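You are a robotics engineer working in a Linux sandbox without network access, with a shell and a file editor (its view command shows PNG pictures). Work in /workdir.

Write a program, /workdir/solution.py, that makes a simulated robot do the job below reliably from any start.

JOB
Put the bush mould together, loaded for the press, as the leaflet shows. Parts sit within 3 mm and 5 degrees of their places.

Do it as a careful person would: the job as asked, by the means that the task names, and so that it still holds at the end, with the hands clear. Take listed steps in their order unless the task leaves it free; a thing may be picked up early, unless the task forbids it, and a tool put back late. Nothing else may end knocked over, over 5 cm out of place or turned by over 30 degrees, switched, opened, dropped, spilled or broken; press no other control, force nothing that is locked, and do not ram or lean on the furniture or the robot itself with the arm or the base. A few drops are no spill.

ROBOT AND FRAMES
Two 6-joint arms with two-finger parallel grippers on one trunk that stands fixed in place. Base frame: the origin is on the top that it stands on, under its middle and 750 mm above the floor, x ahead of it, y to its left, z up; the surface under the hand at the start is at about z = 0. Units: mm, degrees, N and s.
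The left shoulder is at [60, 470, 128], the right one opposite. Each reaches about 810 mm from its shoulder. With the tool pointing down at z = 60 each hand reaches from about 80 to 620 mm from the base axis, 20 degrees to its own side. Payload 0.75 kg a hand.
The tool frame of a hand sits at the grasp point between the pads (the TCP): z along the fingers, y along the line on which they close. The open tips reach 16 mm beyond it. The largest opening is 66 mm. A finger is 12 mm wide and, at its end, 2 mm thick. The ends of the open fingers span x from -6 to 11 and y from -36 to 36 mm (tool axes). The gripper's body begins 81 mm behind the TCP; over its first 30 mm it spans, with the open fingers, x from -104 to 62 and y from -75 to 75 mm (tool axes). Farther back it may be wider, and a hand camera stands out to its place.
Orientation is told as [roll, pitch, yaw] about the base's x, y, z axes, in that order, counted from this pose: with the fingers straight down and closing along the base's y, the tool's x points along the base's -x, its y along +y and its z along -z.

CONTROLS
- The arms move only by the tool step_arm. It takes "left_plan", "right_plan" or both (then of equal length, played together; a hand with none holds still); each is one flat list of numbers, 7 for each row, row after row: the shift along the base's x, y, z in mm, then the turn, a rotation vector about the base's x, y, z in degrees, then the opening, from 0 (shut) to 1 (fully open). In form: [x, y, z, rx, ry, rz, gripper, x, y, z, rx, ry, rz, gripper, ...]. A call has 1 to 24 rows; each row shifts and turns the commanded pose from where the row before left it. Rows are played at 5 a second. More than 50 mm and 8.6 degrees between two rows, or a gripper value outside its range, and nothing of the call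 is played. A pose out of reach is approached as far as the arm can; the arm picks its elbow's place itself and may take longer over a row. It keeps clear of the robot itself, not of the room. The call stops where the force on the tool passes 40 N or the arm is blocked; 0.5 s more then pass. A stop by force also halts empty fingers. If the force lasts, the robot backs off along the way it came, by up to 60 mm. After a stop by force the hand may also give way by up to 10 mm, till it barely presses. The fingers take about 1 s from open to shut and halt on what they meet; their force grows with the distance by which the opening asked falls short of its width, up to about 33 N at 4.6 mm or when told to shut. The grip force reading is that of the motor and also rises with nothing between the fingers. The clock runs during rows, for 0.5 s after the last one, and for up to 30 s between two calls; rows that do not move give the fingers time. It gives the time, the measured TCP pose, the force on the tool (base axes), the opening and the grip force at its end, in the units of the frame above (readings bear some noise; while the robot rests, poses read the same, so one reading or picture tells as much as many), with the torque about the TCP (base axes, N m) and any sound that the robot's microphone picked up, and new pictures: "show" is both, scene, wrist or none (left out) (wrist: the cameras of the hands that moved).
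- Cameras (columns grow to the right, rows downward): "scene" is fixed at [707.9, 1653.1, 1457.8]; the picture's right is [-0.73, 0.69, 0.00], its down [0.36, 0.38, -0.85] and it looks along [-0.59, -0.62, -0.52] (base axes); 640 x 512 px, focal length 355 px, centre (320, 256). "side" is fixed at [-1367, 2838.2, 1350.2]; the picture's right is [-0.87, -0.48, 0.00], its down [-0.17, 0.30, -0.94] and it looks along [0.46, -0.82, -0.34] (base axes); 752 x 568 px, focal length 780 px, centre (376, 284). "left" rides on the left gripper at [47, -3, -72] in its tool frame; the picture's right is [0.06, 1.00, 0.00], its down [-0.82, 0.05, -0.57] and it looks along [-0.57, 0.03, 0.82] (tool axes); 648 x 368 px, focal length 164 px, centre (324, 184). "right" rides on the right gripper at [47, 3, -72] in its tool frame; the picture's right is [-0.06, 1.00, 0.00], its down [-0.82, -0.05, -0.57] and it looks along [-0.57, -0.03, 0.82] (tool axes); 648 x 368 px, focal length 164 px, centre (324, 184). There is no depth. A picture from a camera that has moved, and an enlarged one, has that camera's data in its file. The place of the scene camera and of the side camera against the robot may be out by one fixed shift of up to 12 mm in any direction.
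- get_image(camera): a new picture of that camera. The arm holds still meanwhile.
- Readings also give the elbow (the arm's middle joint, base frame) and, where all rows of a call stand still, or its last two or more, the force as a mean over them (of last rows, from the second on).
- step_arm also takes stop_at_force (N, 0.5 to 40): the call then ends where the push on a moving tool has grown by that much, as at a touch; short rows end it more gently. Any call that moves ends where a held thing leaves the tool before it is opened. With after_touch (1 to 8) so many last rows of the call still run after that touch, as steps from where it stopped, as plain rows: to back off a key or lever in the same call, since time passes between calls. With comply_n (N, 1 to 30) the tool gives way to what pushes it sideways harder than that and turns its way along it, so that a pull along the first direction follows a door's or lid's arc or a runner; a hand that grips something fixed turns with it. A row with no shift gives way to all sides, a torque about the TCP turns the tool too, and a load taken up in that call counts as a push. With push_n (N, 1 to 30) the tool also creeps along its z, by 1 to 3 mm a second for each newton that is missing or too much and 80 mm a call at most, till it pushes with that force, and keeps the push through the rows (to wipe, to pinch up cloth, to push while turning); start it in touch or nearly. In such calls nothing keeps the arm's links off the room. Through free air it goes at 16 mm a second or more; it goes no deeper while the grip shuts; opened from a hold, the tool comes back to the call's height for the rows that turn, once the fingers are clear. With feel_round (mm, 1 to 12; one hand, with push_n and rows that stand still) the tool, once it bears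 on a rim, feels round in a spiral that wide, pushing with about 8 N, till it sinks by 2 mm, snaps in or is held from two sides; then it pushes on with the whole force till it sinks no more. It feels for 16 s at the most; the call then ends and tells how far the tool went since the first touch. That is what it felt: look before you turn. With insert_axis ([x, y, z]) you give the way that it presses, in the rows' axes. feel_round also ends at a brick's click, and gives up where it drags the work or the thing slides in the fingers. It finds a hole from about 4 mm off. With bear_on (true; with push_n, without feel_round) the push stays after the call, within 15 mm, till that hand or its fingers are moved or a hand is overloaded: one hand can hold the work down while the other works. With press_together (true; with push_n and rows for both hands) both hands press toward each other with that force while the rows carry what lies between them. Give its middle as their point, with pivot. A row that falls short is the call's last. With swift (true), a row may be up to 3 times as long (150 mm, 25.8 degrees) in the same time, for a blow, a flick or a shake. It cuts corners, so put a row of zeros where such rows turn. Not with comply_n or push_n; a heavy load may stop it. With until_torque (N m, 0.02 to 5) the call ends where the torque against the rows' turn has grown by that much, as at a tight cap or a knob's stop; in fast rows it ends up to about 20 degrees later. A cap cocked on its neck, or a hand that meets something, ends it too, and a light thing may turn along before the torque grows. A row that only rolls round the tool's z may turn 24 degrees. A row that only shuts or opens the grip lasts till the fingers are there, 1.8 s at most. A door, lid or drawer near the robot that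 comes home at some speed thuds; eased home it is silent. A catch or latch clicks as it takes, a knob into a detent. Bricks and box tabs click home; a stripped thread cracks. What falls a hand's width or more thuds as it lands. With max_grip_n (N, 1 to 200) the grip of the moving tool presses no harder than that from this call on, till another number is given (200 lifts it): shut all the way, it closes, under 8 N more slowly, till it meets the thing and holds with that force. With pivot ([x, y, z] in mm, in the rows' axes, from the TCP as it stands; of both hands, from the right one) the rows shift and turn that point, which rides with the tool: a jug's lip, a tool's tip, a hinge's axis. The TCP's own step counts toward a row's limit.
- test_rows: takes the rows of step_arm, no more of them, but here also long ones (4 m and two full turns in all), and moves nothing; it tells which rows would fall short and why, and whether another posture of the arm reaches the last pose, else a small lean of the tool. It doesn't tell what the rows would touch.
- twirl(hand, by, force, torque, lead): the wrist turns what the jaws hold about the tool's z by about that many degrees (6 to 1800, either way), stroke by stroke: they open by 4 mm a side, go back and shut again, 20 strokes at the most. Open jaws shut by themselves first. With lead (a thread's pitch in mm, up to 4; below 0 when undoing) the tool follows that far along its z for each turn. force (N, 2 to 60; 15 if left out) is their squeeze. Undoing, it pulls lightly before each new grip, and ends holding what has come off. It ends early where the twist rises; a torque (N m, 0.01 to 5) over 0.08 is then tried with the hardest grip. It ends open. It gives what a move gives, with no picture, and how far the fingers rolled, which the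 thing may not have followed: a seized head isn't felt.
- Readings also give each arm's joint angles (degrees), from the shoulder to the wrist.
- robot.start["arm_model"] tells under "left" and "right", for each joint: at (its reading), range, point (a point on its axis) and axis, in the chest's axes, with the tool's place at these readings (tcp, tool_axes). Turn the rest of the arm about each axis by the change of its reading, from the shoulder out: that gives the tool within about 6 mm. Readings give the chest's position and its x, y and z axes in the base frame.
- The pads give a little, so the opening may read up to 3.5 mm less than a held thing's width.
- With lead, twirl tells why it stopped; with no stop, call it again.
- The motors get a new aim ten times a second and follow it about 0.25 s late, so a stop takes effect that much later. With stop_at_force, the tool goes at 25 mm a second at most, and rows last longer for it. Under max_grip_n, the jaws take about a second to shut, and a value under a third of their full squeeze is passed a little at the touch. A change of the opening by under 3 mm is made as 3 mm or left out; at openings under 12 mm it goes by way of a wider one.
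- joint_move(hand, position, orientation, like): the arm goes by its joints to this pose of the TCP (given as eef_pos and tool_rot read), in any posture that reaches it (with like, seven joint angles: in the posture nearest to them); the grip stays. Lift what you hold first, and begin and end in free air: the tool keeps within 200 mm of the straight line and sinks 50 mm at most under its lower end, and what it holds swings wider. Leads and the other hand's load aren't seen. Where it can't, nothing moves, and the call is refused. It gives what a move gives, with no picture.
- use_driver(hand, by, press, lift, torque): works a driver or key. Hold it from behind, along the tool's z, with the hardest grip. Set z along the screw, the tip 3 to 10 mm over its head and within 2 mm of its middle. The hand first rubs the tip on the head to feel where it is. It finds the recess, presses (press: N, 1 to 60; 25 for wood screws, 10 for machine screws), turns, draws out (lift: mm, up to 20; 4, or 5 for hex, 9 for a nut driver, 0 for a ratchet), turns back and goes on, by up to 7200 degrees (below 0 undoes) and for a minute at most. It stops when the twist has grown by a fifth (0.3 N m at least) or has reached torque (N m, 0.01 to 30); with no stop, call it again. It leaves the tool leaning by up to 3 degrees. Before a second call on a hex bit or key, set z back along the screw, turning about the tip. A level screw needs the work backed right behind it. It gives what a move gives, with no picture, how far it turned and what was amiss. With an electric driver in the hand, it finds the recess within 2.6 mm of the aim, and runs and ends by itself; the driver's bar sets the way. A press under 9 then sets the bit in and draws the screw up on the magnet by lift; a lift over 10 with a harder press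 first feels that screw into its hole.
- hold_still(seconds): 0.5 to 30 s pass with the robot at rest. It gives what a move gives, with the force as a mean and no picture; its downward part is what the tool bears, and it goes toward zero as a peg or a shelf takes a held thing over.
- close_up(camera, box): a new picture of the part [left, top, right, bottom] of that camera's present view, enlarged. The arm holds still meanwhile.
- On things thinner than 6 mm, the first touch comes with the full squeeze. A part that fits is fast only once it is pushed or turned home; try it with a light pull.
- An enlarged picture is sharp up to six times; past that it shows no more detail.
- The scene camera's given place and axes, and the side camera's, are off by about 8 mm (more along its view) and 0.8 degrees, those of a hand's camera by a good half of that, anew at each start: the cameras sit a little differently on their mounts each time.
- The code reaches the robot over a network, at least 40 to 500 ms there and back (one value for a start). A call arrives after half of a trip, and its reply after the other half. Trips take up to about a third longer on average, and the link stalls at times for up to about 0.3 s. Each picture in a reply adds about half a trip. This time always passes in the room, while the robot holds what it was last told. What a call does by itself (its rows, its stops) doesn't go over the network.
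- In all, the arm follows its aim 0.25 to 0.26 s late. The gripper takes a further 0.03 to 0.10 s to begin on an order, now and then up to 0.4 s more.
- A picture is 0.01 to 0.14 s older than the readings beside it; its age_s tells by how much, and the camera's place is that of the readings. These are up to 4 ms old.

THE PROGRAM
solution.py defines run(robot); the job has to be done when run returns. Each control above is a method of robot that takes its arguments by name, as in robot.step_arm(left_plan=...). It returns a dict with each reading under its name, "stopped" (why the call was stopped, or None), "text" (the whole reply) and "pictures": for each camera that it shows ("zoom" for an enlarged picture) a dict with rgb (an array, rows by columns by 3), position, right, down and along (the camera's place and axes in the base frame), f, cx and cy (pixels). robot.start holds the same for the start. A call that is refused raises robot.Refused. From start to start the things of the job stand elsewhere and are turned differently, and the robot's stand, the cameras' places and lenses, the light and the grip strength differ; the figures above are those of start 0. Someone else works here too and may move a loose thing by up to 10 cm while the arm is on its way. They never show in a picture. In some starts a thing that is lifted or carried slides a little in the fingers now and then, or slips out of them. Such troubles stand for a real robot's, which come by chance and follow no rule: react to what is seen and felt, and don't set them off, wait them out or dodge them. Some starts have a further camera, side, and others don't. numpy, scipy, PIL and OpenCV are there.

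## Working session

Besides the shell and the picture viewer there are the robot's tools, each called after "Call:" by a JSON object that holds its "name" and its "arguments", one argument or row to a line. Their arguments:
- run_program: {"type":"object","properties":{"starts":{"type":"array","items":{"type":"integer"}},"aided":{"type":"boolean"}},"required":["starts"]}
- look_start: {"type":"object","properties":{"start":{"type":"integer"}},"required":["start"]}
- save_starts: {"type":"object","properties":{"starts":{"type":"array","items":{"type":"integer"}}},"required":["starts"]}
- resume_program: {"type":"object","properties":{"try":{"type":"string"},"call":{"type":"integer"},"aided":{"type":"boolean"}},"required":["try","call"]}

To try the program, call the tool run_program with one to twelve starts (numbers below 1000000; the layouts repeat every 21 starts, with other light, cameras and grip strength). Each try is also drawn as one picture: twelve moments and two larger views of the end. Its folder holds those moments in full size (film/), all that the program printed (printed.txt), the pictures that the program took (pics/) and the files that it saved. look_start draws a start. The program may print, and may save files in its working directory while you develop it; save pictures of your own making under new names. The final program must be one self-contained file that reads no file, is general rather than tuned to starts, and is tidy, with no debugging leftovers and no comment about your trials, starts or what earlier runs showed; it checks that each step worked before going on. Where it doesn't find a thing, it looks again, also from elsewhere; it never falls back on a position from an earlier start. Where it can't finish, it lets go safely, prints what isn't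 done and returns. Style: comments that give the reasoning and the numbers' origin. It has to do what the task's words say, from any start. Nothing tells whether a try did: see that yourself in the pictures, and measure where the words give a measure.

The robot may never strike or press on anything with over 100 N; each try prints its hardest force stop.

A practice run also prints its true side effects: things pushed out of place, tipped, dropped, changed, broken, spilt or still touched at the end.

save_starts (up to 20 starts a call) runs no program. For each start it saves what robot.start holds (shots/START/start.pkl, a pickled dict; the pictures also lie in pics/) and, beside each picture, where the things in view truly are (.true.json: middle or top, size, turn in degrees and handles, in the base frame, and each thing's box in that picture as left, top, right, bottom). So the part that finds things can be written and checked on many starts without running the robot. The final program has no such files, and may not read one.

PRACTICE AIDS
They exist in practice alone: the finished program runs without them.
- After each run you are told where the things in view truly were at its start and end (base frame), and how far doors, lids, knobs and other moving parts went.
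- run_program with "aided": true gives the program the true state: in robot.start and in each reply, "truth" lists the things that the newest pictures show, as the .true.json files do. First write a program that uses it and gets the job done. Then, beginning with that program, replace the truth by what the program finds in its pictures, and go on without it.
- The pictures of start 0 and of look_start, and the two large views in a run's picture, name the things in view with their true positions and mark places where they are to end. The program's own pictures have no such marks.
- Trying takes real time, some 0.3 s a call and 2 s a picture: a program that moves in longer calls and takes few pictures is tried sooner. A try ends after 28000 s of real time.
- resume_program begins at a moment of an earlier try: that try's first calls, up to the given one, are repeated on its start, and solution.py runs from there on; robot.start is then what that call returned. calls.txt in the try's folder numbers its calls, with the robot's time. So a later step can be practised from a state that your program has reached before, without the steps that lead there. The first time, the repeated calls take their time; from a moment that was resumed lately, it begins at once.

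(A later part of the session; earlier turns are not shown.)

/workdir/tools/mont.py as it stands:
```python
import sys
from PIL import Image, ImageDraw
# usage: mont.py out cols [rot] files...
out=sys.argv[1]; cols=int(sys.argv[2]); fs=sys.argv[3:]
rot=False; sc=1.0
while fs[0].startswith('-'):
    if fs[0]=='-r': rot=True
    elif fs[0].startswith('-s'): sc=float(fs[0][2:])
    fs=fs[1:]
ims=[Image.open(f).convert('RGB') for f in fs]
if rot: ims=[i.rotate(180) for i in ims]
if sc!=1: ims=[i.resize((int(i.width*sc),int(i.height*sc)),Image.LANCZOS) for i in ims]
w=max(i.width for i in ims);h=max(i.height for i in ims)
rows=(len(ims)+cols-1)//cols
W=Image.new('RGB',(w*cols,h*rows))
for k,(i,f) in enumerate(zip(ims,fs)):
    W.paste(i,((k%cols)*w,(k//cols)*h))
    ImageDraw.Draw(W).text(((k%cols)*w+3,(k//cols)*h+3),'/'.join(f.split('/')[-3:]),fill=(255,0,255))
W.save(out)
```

Call:
{"name": "run_program", "arguments": {
  "starts": [0],
  "aided": true
}}

```text
start 0: the program ran to its end; ended at 731 s after 421 calls; force stops 0; side effects: none; picture: runs/011_start0/film.png
truly, at the start (base frame, mm): mould base middle [268.0, -50.0, 12.0], turned -80.0 degrees; guide pin middle [410.0, 88.0, 50.0], turned -94.0 degrees; guide pin middle [396.0, -119.0, 50.0], turned -94.0 degrees; core pin middle [470.0, -133.0, 20.0], turned -92.0 degrees; inner tube middle [340.0, 299.0, 12.0], turned -71.0 degrees; outer shell middle [485.0, 271.0, 12.0], turned -179.0 degrees; inner tube middle [297.0, 267.0, 12.0], turned -11.0 degrees; outer shell middle [276.0, 205.0, 12.0], turned 104.0 degrees; core pin middle [139.0, -224.0, 20.0], turned 111.0 degrees; inner tube middle [245.0, 309.0, 12.0], turned 106.0 degrees; outer shell middle [151.0, 333.0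, 12.0], turned 77.0 degrees; cavity plate middle [136.0, -80.0, 12.0], turned -77.0 degrees; pot plate middle [337.0, -285.0, 10.0], turned -90.0 degrees; rubber charge middle [354.0, 251.0, 6.0], turned 177.0 degrees; rubber charge middle [366.0, 162.0, 6.0], turned -98.0 degrees; plunger plate middle [439.0, -367.0, 11.0], turned 101.0 degrees
truly, at the end (base frame, mm): mould base middle [268.0, -50.0, 12.0], turned -80.0 degrees; guide pin middle [253.0, 35.0, 51.0], turned -108.0 degrees; guide pin middle [283.0, -134.0, 51.0], turned -81.0 degrees; core pin middle [272.0, -113.0, 30.0], turned 156.0 degrees; inner tube middle [340.0, 299.0, 12.0], turned -71.0 degrees; outer shell middle [485.0, 271.0, 12.0], turned -179.0 degrees; core pin middle [460.0, -8.0, 20.0], turned 69.0 degrees; inner tube middle [297.0, 267.0, 12.0], turned -11.0 degrees; outer shell middle [276.0, 205.0, 12.0], turned 104.0 degrees; core pin middle [266.0, -89.0, 30.0], turned 162.0 degrees; inner tube middle [245.0, 309.0, 12.0], turned 106.0 degrees; outer shell middle [151.0, 333.0, 12.0], turned 77.0 degrees; cavity plate middle [136.0, -80.0, 12.0], turned -77.0 degrees; pot plate middle [337.0, -285.0, 10.0], turned -90.0 degrees; rubber charge middle [354.0, 251.0, 6.0], turned 177.0 degrees; rubber charge middle [366.0, 162.0, 6.0], turned -98.0 degrees
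 604s]   approach off 0.76 [-0.1 -0.4 -0. ] deg [ 0.5  0.4 -0.5] mm
[ 353  607s]   picked: opening 10.6 off [-0.3 -0.  -0.2] deg [-0.1  0.1 -2.2] mm
[ 355  612s]   in hand [-1.  -3.8  0.2] deg [-2.4  0.3  1.7] mm
[ 355  612s]   aim: base [-0.1 -0.1  0.1] deg [ 0.3 -0.4 -0.1] mm #40 merits 0.49/95 0.76/82 0.73/78 [ 65.  24.  86. -10.  75. 146.]
[ 357  616s]   approach off 0.25 [-0.   0.  -0.2] deg [ 0.1  0.3 -1. ] mm
[ 360  621s]   lower: short 3.3 [ 0.8 -0.5 -0.2] deg [-0.1  2.7  3.3] mm F [-1.2 -1.  19.6]
[ 363  626s]   lower: short 8.4 [ 2.7 -1.2 -0.1] deg [0.4 6.8 8.4] mm F [-3.9 -2.4 21.8]
[ 366  630s]   ! verify the core pin doesn't show in its place #41 merits 0.74/154 0.27/129
Trying again: the core pin doesn't show in its place.
[ 391  680s] stock: missing [] [265.6 -49.9] [('pin block', [401, -17, 10]), ('leaflet', [503, -40, 2]), ('leaflet', [501, 676, 0]), ('cavity plate', [133, -79, 12]), ('pot plate', [332, -285, 10]), ('plunger plate', [433, -369, 10]), ('rubber charge', [354, 250, 6]), ('rubber charge', [365, 161, 7]), ('outer shell', [153, 335, 14]), ('outer shell', [276, 205, 12]), ('outer shell', [486, 269, 12]), ('inner tube', [246, 310, 13]), ('inner tube', [297, 268, 13]), ('inner tube', [340, 299, 13]), ('core pin', [255, -226, 21]), ('core pin', [458, -11, 19]), ('core pin', [264, -108, 28], 'lying')]
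[ 391  683s] PLAN core pin 47.0 right from [ 255. -226.] ease 16.5/13.1 lean -12 
[ 394  702s]   look [-0.2  0.2 -0. ] deg [ 0.3  1.2 -0.4] mm #42 merits 0.64/150
[ 396  705s]   approach off 1.07 [ 0.2 -0.3  0.3] deg [-0.3  1.  -0.1] mm
[ 400  709s]   picked: opening 10.6 off [-0.   0.1 -0.4] deg [ 0.9  0.  -1.1] mm
[ 403  718s]   in hand [-0.5 -0.3 -0.1] deg [-0.1 -0.   0. ] mm
[ 403  718s]   aim: base [-0.4 -0.5 -0. ] deg [-0.2  0.9 -1.7] mm #43 merits 0.57/91 0.65/166 0.66/61 [63. 27. 82. -6. 80. -6.]
[ 409  729s]   approach off 5.94 [-0.5  0.5  0.3] deg [-5.5 -0.6 -1.1] mm
[ 412  734s]   lower: short 2.9 [0.1 0.1 0.2] deg [-4.5  0.6  2.9] mm F [ 0.2  4.6 21.4]
[ 415  740s]   lower: short 9.6 [ 0.9 -0.4  0.1] deg [-4.  -0.2  9.6] mm F [-4.6 -4.4 27.8]
[ 418  745s]   ! verify the core pin sits 11.0 mm and 2.2 degrees off its place #44 merits 0.63/204 0.40/140
Stopping, as the core pin sits 11.0 mm and 2.2 degrees off its place. Not in the mould: core pin, core pin, core pin, inner tube, inner tube, inner tube, cavity plate, outer shell, outer shell, outer shell, pot plate, rubber charge, rubber charge, plunger plate.
[ 421  750s] end
```

```bash
cd /workdir && head -60 runs/011_start0/printed.txt | cut -c1-260; python3 tools/mont.py /tmp/v.png 3 $(ls runs/011_start0/ann/*.jpg | head -12)
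```

```text
[  41   87s] calibrated [264.8 -49.3] -80.7 [[1.1, 0.0, -0.0, -1.7, -1.1, 0.7, 0.0, 0.1, -0.6, 3.6, -2.0, 1.5, -0.0, 0.1, -0.1, -1.3, 1.3, -0.1], [-1.7, 0.1, -0.5, 3.8, 3.3, -0.5, -0.6, 0.0, 0.1, -1.3, -5.6, -2.2, 0.5, 0.3, -0.1, 1.3, -1.3, -0.5]]
[  66  134s] stock: missing [] [264.3 -49.2] [('pin block', [400, -16, 10]), ('leaflet', [505, -39, 0]), ('leaflet', [503, 667, 0]), ('cavity plate', [132, -78, 13]), ('pot plate', [331, -286, 10]), ('plunger plate', [433, -370, 11]), ('rubber charge', [354, 2
[  66  135s] PLAN guide pin 86.0 right from [ 392. -120.] ease 21.2/21.2 lean 0 
[  69  151s]   look [-0.   0.1 -0. ] deg [ 0.6  0.3 -0.6] mm #0 merits 0.71/105
[  71  153s]   approach off 1.16 [ 0.   0.  -0.3] deg [-0.1  1.1  1. ] mm
[  76  159s]   picked: opening 15.0 off [-0. -0. -0.] deg [0.4 0.  2. ] mm
[  78  164s]   in hand [ 0.  -0.1 -0. ] deg [-0.1 -0.1 -0.2] mm
[  78  164s]   aim: base [ 0.5 -0.5 -0.2] deg [ 0.9  0.8 -0.5] mm #1 merits 0.69/106 0.66/107 0.67/107 [59. 11. 96. -5. 70.  4.]
[  84  173s]   approach off 0.77 [ 0.  -0.   0.1] deg [-0.3  0.7 -1.2] mm
[  85  174s]   lower: short 1.2 [-0.2 -0.1  0.2] deg [-0.4 -0.1  1.2] mm F [1.8 0.6 1.8]
[  88  178s]   lower: short -1.4 [ 0.3 -0.4  0.1] deg [-0.2 -0.1 -1.4] mm F [ 0.8  1.7 12.6]
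[  91  182s]   OK guide pin [-0.3 -0.4  0. ] deg [ 0.1  0.2 -1.3] mm base [-0.1  0.   0. ] deg [0.4 0.1 0.1] mm #2 merits 0.70/130 0.64/103
[  91  182s] PLAN guide pin -86.0 left from [409.  87.] ease 20.9/21.3 lean 0 
[  94  188s]   look [ 0.2 -0.   0. ] deg [ 0.3  0.3 -0.4] mm #3 merits 0.66/103
[  96  191s]   approach off 1.41 [0.1 0.2 0.2] deg [ 0.3  1.4 -0.1] mm
[  98  194s]   picked: opening 15.0 off [-0.  -0.3 -0.2] deg [ 0.4  0.  -2.2] mm
[ 100  200s]   in hand [0.1 0.6 0. ] deg [ 0.1  0.1 -0.5] mm
[ 100  200s]   aim: base [ 0.2 -0.2 -0.2] deg [ 0.4 -0.8  0.2] mm #4 merits 0.65/106 0.71/136 0.71/136 [65. 26. 74.  2. 81.  0.]
[ 106  210s]   approach off 1.49 [ 0.  -0.  -0.1] deg [1.4 0.1 0.4] mm
[ 107  211s]   lower: short -2.1 [0.1 0.2 0.3] deg [ 0.1  0.3 -2.1] mm F [-0.3 -1.   1.2]
[ 108  212s]   lower: short -1.2 [-0.1  0.1  0.4] deg [-0.4  0.8 -1.2] mm F [ 1.6 -1.1  0.7]
[ 111  216s]   ! verify the guide pin sits 2.6 mm and 0.4 degrees off its place #5 merits 0.76/203 0.64/101
Trying again: the guide pin sits 2.6 mm and 0.4 degrees off its place.
[ 111  217s] PLAN guide pin -86.0 left from [250.  36.] ease 21.3/21.3 lean 0 
[ 113  220s]   look [ 0.4 -0.   0.1] deg [ 0.3 -0.4  0.4] mm #6 merits 0.67/103
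[ 117  225s]   approach off 0.40 [-0.1 -0.1 -0.1] deg [-0.4 -0.1  1.9] mm
[ 121  229s]   picked: opening 15.0 off [-0.   0.1  0.1] deg [-0.1  0.   0.7] mm
[ 123  234s]   in hand [ 0.4  0.2 -0. ] deg [-0.4 -0.1 -0.1] mm
[ 123  234s]   aim: base [ 0.1 -0.2 -0.2] deg [ 0.4 -0.7  0.3] mm #7 merits 0.69/106 0.71/141 0.70/141 [65. 25. 75.  2. 81.  0.]
[ 129  242s]   approach off 1.37 [0.  0.1 0. ] deg [-1.   0.7 -2.7] mm
[ 131  244s]   lower: short 0.5 [0.  0.1 0. ] deg [-0.1  0.1  0.5] mm F [ 0.5 -1.1  1.4]
[ 133  247s]   lower: short 0.2 [ 0.1  0.1 -0. ] deg [ 0.1 -0.3  0.2] mm F [-0.6  1.3  1.1]
[ 136  251s]   ! verify the guide pin sits 3.1 mm and 0.3 degrees off its place #8 merits 0.75/201 0.67/101
Trying again: the guide pin sits 3.1 mm and 0.3 degrees off its place.
[ 136  251s] PLAN guide pin -86.0 left from [250.  36.] ease 21.3/21.3 lean 0 
[ 138  254s]   look [ 0.3 -0.2 -0.3] deg [ 0.2 -0.5  0.1] mm #9 merits 0.69/101
[ 140  256s]   approach off 0.90 [ 0.  -0.2  0. ] deg [ 0.  -0.9 -0.2] mm
[ 142  258s]   picked: opening 15.0 off [-0.3  0.1 -0. ] deg [-0.7  0.2  0.3] mm
[ 144  262s]   in hand [-0.2 -0.7 -0. ] deg [-0.8  0.2 -0.3] mm
[ 144  262s]   aim: base [ 0.1 -0.2 -0.2] deg [ 0.4 -0.6  0.5] mm #10 merits 0.68/104 0.72/142 0.72/142 [65. 25. 75.  2. 81.  1.]
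[ 146  266s]   approach off 0.19 [ 0.3  0.2 -0. ] deg [ 0.2 -0.2 -0.7] mm
[ 147  267s]   lower: short -0.0 [ 0.3  0.1 -0.1] deg [-0.1 -0.1 -0. ] mm F [ 0.1 -0.8  1.8]
[ 148  268s]   lower: short 0.2 [ 0.3  0.1 -0.1] deg [-0.2  0.2  0.2] mm F [ 1.4 -1.1  1.4]
[ 151  272s]   ! verify the guide pin sits 2.6 mm and 0.3 degrees off its place #11 merits 0.77/194 0.66/101
Trying again: the guide pin sits 2.6 mm and 0.3 degrees off its place.
[ 151  273s] PLAN guide pin -86.0 left from [250.  36.] ease 21.3/21.3 lean 0 
[ 153  276s]   look [ 0.2 -0.2 -0.2] deg [ 0.7 -0.5  0.4] mm #12 merits 0.68/103
[ 156  279s]   approach off 1.27 [-0.5 -0.4 -0. ] deg [ 0.7 -0.8  2.6] mm
[ 160  283s]   picked: opening 15.0 off [ 0.   0.1 -0. ] deg [ 0.1 -0.   0.1] mm
[ 162  288s]   in hand [ 0.5 -0.4  0. ] deg [-0.3 -0.1  0.1] mm
[ 162  288s]   aim: base [ 0.2 -0.3 -0.2] deg [ 0.4 -0.7  0.4] mm #13 merits 0.67/108 0.71/141 0.71/142 [65. 25. 74.  2. 82.  0.]
[ 165  292s]   approach off 0.10 [0.1 0.  0.1] deg [-0.  -0.1 -1. ] mm
[ 167  295s]   lower: short -0.5 [ 0.1 -0.  -0. ] deg [-0.5  0.  -0.5] mm F [-0.7 -1.3  0.9]
[ 169  298s]   lower: short -1.1 [ 0.1 -0.1 -0.1] deg [-0.6  0.7 -1.1] mm F [ 2.  -3.1  1. ]
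[ 172  301s]   ! verify the guide pin sits 3.2 mm and 0.5 degrees off its place #14 merits 0.77/200 0.66/101
Trying again: the guide pin sits 3.2 mm and 0.5 degrees off its place.
[ 172  302s] PLAN guide pin -86.0 left from [250.  36.] ease 21.3/21.3 lean 0 
[ 174  304s]   look [ 0.4 -0.3 -0.8] deg [ 0.3 -0.5  0.8] mm #15 merits 0.68/101
[ 176  307s]   approach off 1.15 [0.4 0.  0.2] deg [-0.5 -1.1 -0.2] mm
[ 178  309s]   picked: opening 15.0 off [-0.2  0.   0.1] deg [-1.1  0.1  0.1] mm
```

View /tmp/v.png

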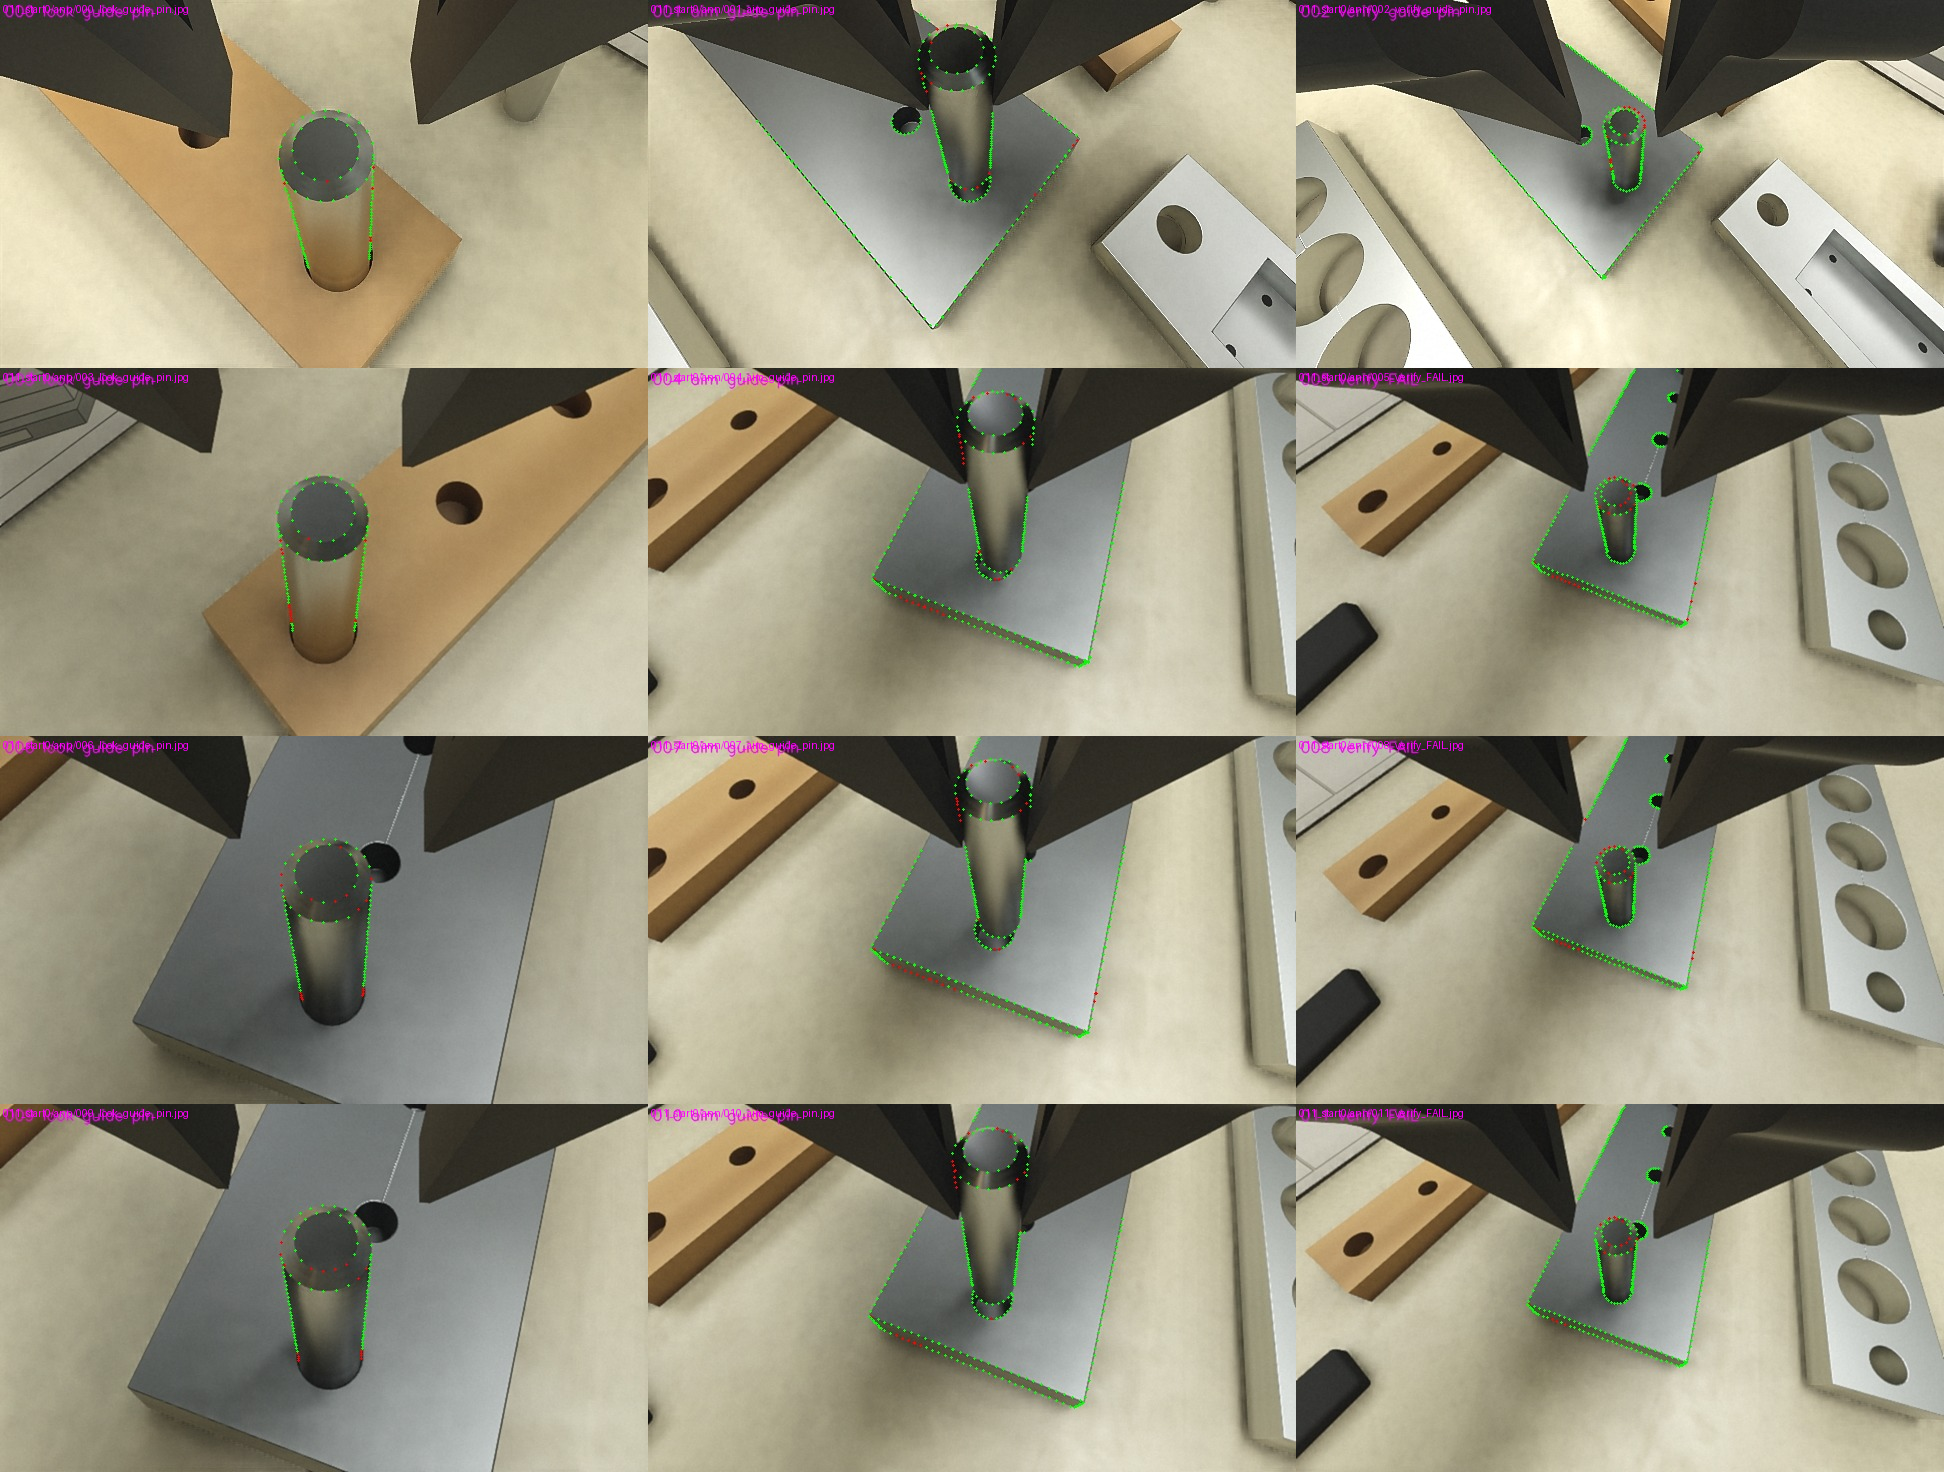

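```bash
cd /workdir && grep -n "core pin" runs/011_start0/printed.txt | head -3 | cut -c1-100; awk '/PLAN core/{f=1} f' runs/011_start0/printed.txt | head -75 | cut -c1-170; python3 tools/mont.py /tmp/v.png 3 $(ls runs/011_start0/ann/*.jpg | sed -n 19,33p)
```

```text
2:[  66  134s] stock: missing [] [264.3 -49.2] [('pin block', [400, -16, 10]), ('leaflet', [505, -39
78:[ 210  355s] PLAN core pin 47.0 right from [ 134. -222.] ease 19.1/17.1 lean 0 
89:[ 255  442s] stock: missing [] [264.6 -49. ] [('pin block', [401, -17, 10]), ('leaflet', [504, -4
[ 210  355s] PLAN core pin 47.0 right from [ 134. -222.] ease 19.1/17.1 lean 0 
[ 213  362s]   look [-0.1 -0.1  0.1] deg [ 0.9  0.6 -0.5] mm #21 merits 0.75/152
[ 215  364s]   approach off 0.14 [-0.  -0.1 -0.1] deg [-0.1 -0.1  0.3] mm
[ 217  367s]   picked: opening 10.6 off [ 0.2  0.  -0.1] deg [ 0.5 -0.  -0.3] mm
[ 220  375s]   in hand [-0.2  0.1  0. ] deg [ 0.1 -0.1 -0.4] mm
[ 220  376s]   ! aim the mould isn't where it was #22 merits 0.63/100 0.37/172
Trying again: the mould isn't where it was.
[ 223  386s]   in hand [-0.  -0.2 -0. ] deg [ 0.1  0.  -0.2] mm
[ 225  390s]   approach off 0.30 [-0.3  0.3  0.2] deg [-0.2 -0.   0.2] mm
[ 228  394s]   lower: short 2.2 [ 1.1 -0.9  0.2] deg [3.5 3.6 2.2] mm F [-0.9 -0.9 21.2]
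[ 230  396s]   stood #23 merits 0.69/100
[ 255  442s] stock: missing [] [264.6 -49. ] [('pin block', [401, -17, 10]), ('leaflet', [504, -40, 1]), ('cavity plate', [132, -78, 13]), ('pot plate', [331, -285, 10]),
[ 255  443s] PLAN core pin 47.0 right from [ 465. -135.] ease 20.4/20.5 lean 10 
[ 258  459s]   look [-0.1  0.4 -0. ] deg [0.6 0.2 0. ] mm #24 merits 0.72/154
[ 260  461s]   approach off 0.32 [-0.   0.1  0.3] deg [-0.3 -0.1 -1.4] mm
[ 264  465s]   picked: opening 10.6 off [ 0.1 -0.  -0. ] deg [ 0.3 -0.  -0.9] mm
[ 267  478s]   in hand [ 0.1 -0.4 -0. ] deg [-0.1 -0.1 -0.2] mm
[ 267  479s]   aim: base [-0.2 -0.2  0.1] deg [ 0.3 -0.5 -0.1] mm #25 merits 0.55/106 0.76/81 0.74/76 [ 66.  24.  87. -11.  75. 147.]
[ 271  485s]   approach off 0.53 [ 0.  -0.1 -0.2] deg [0.4 0.2 0.4] mm
[ 272  486s]   lower: short -0.5 [-0.  -0.2 -0.4] deg [-0.3 -0.  -0.5] mm F [0.8 1.8 2.4]
[ 273  488s]   lower: short 0.2 [ 0.1 -0.3 -0.5] deg [-0.4 -0.2  0.2] mm F [1.6 2.  2.1]
[ 276  491s]   ! verify the core pin sits 2.5 mm and 0.6 degrees off its place #26 merits 0.76/158 0.63/112
Trying again: the core pin sits 2.5 mm and 0.6 degrees off its place.
[ 276  492s] PLAN core pin 47.0 right from [272. -95.] ease 20.0/20.5 lean 10 
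[ 278  496s]   look [0.  0.1 0.2] deg [ 0.3 -0.3  0.2] mm #27 merits 0.73/112
[ 280  498s]   approach off 0.87 [-0.2 -0.2 -0.2] deg [0.8 0.2 0.1] mm
[ 282  500s]   picked: opening 10.6 off [ 0.1 -0.3  0.1] deg [-0.8 -0.  -1.7] mm
[ 284  506s]   in hand [ 0.2 -0.5 -0. ] deg [-0.2 -0.2  0.1] mm
[ 284  506s]   aim: base [-0.2 -0.2  0.1] deg [ 0.2 -0.4 -0.1] mm #28 merits 0.60/100 0.75/76 0.74/72 [ 65.  24.  87. -10.  74. 146.]
[ 288  511s]   approach off 0.46 [-0.  -0.2  0.4] deg [-0.2 -0.4  0.2] mm
[ 291  515s]   lower: short -6.2 [-0.  -0.2  0.3] deg [-0.2  0.2 -6.2] mm F [1.  1.3 2. ]
[ 292  517s]   lower: short -0.0 [-0.1 -0.2  0.4] deg [-0.1  0.5 -0. ] mm F [0.2 1.4 3.1]
[ 295  520s]   ! verify the core pin sits 2.8 mm and 0.4 degrees off its place #29 merits 0.77/158 0.65/111
Trying again: the core pin sits 2.8 mm and 0.4 degrees off its place.
[ 295  521s] PLAN core pin 47.0 right from [272. -95.] ease 20.0/20.5 lean 10 
[ 297  524s]   look [ 0.  -0.2 -0.3] deg [ 0.4 -0.3  0. ] mm #30 merits 0.72/110
[ 299  526s]   approach off 0.31 [0.1 0.  0. ] deg [-0.2 -0.2 -0.7] mm
[ 301  528s]   picked: opening 10.6 off [ 0.2 -0.1 -0. ] deg [-0.  -0.  -0.5] mm
[ 303  533s]   in hand [-0.2 -0.4  0. ] deg [-0.2 -0.  -0.1] mm
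[ 303  533s]   aim: base [-0.1 -0.2  0.1] deg [ 0.3 -0.5 -0.1] mm #31 merits 0.58/103 0.76/84 0.75/78 [ 66.  23.  88. -11.  74. 147.]
[ 306  538s]   approach off 0.39 [ 0.   0.2 -0. ] deg [0.5 0.2 0.2] mm
[ 309  542s]   lower: short -6.3 [-0.2  0.2 -0.2] deg [ 0.3  0.8 -6.3] mm F [ 0.  -1.   2.7]
[ 310  543s]   lower: short 0.9 [-0.3  0.2 -0.2] deg [0.4 0.6 0.9] mm F [ 0.6 -1.1  3.4]
[ 313  546s]   ! verify the core pin sits 2.5 mm and 0.7 degrees off its place #32 merits 0.77/160 0.65/112
Trying again: the core pin sits 2.5 mm and 0.7 degrees off its place.
[ 313  548s] PLAN core pin 47.0 right from [272. -95.] ease 20.0/20.5 lean 10 
[ 315  551s]   look [ 0.  -0.8 -0.2] deg [ 0.9 -0.6 -0.7] mm #33 merits 0.69/110
[ 317  553s]   approach off 1.47 [ 0.1  0.2 -0.1] deg [-1.4 -0.2 -0.3] mm
[ 320  556s]   picked: opening 10.6 off [-0.1  0.   0.1] deg [0.  0.  0.9] mm
[ 322  561s]   in hand [-0.3  0.1  0.1] deg [ 0.1 -0.1 -0.7] mm
[ 322  561s]   aim: base [-0.1 -0.3  0. ] deg [ 0.5 -0.4 -0.1] mm #34 merits 0.57/106 0.76/82 0.75/77 [ 65.  24.  86. -11.  75. 147.]
[ 324  564s]   approach off 0.20 [0.  0.  0.1] deg [0.2 0.  0.3] mm
[ 325  566s]   lower: short 0.3 [ 0.2  0.  -0. ] deg [ 0.2 -0.2  0.3] mm F [-0.1  1.3  2.6]
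[ 326  567s]   lower: short 1.4 [ 0.3  0.  -0.2] deg [-0.1 -0.3  1.4] mm F [1.1 1.1 1.6]
[ 329  570s]   ! verify the core pin sits 2.4 mm and 0.4 degrees off its place #35 merits 0.76/159 0.65/112
Trying again: the core pin sits 2.4 mm and 0.4 degrees off its place.
[ 329  571s] PLAN core pin 47.0 right from [272. -95.] ease 20.0/20.5 lean 10 
[ 331  574s]   look [ 0.  -0.1 -0.1] deg [ 0.3 -0.3 -0.2] mm #36 merits 0.73/112
[ 333  576s]   approach off 0.53 [ 0.3 -0.1 -0.2] deg [0.5 0.  0.4] mm
[ 335  579s]   picked: opening 10.6 off [ 0.2 -0.2 -0. ] deg [-0.6 -0.  -0.1] mm
[ 337  584s]   in hand [-0.6 -0.4  0.1] deg [-0.1  0.   0.1] mm
[ 337  584s]   aim: base [-0.1 -0.2  0. ] deg [ 0.2 -0.5 -0. ] mm #37 merits 0.60/104 0.75/80 0.74/75 [ 65.  24.  87. -10.  75. 147.]
[ 342  591s]   approach off 0.50 [ 0.1  0.  -0.1] deg [0.5 0.1 0. ] mm
[ 343  592s]   lower: short -0.5 [-0.1 -0.  -0.2] deg [ 0.5 -0.  -0.5] mm F [-0.6  0.4  2.1]
[ 344  594s]   lower: short 0.5 [ 0.1 -0.1 -0.2] deg [ 0.4 -0.3  0.5] mm F [-0.2  1.1  2.3]
[ 347  597s]   ! verify the core pin sits 2.8 mm and 0.7 degrees off its place #38 merits 0.77/157 0.63/110
Trying again: the core pin sits 2.8 mm and 0.7 degrees off its place.
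[ 347  598s] PLAN core pin 47.0 right from [272. -95.] ease 19.8/20.5 lean 10 
[ 349  601s]   look [-0.  -0.1 -0.4] deg [ 0.2 -0.3 -0.1] mm #39 merits 0.70/110
[ 351  604s]   approach off 0.76 [-0.1 -0.4 -0. ] deg [ 0.5  0.4 -0.5] mm
[ 353  607s]   picked: opening 10.6 off [-0.3 -0.  -0.2] deg [-0.1  0.1 -2.2] mm
[ 355  612s]   in hand [-1.  -3.8  0.2] deg [-2.4  0.3  1.7] mm
[ 355  612s]   aim: base [-0.1 -0.1  0.1] deg [ 0.3 -0.4 -0.1] mm #40 merits 0.49/95 0.76/82 0.73/78 [ 65.  24.  86. -10.  75. 146.]
[ 357  616s]   approach off 0.25 [-0.   0.  -0.2] deg [ 0.1  0.3 -1. ] mm
[ 360  621s]   lower: short 3.3 [ 0.8 -0.5 -0.2] deg [-0.1  2.7  3.3] mm F [-1.2 -1.  19.6]
```

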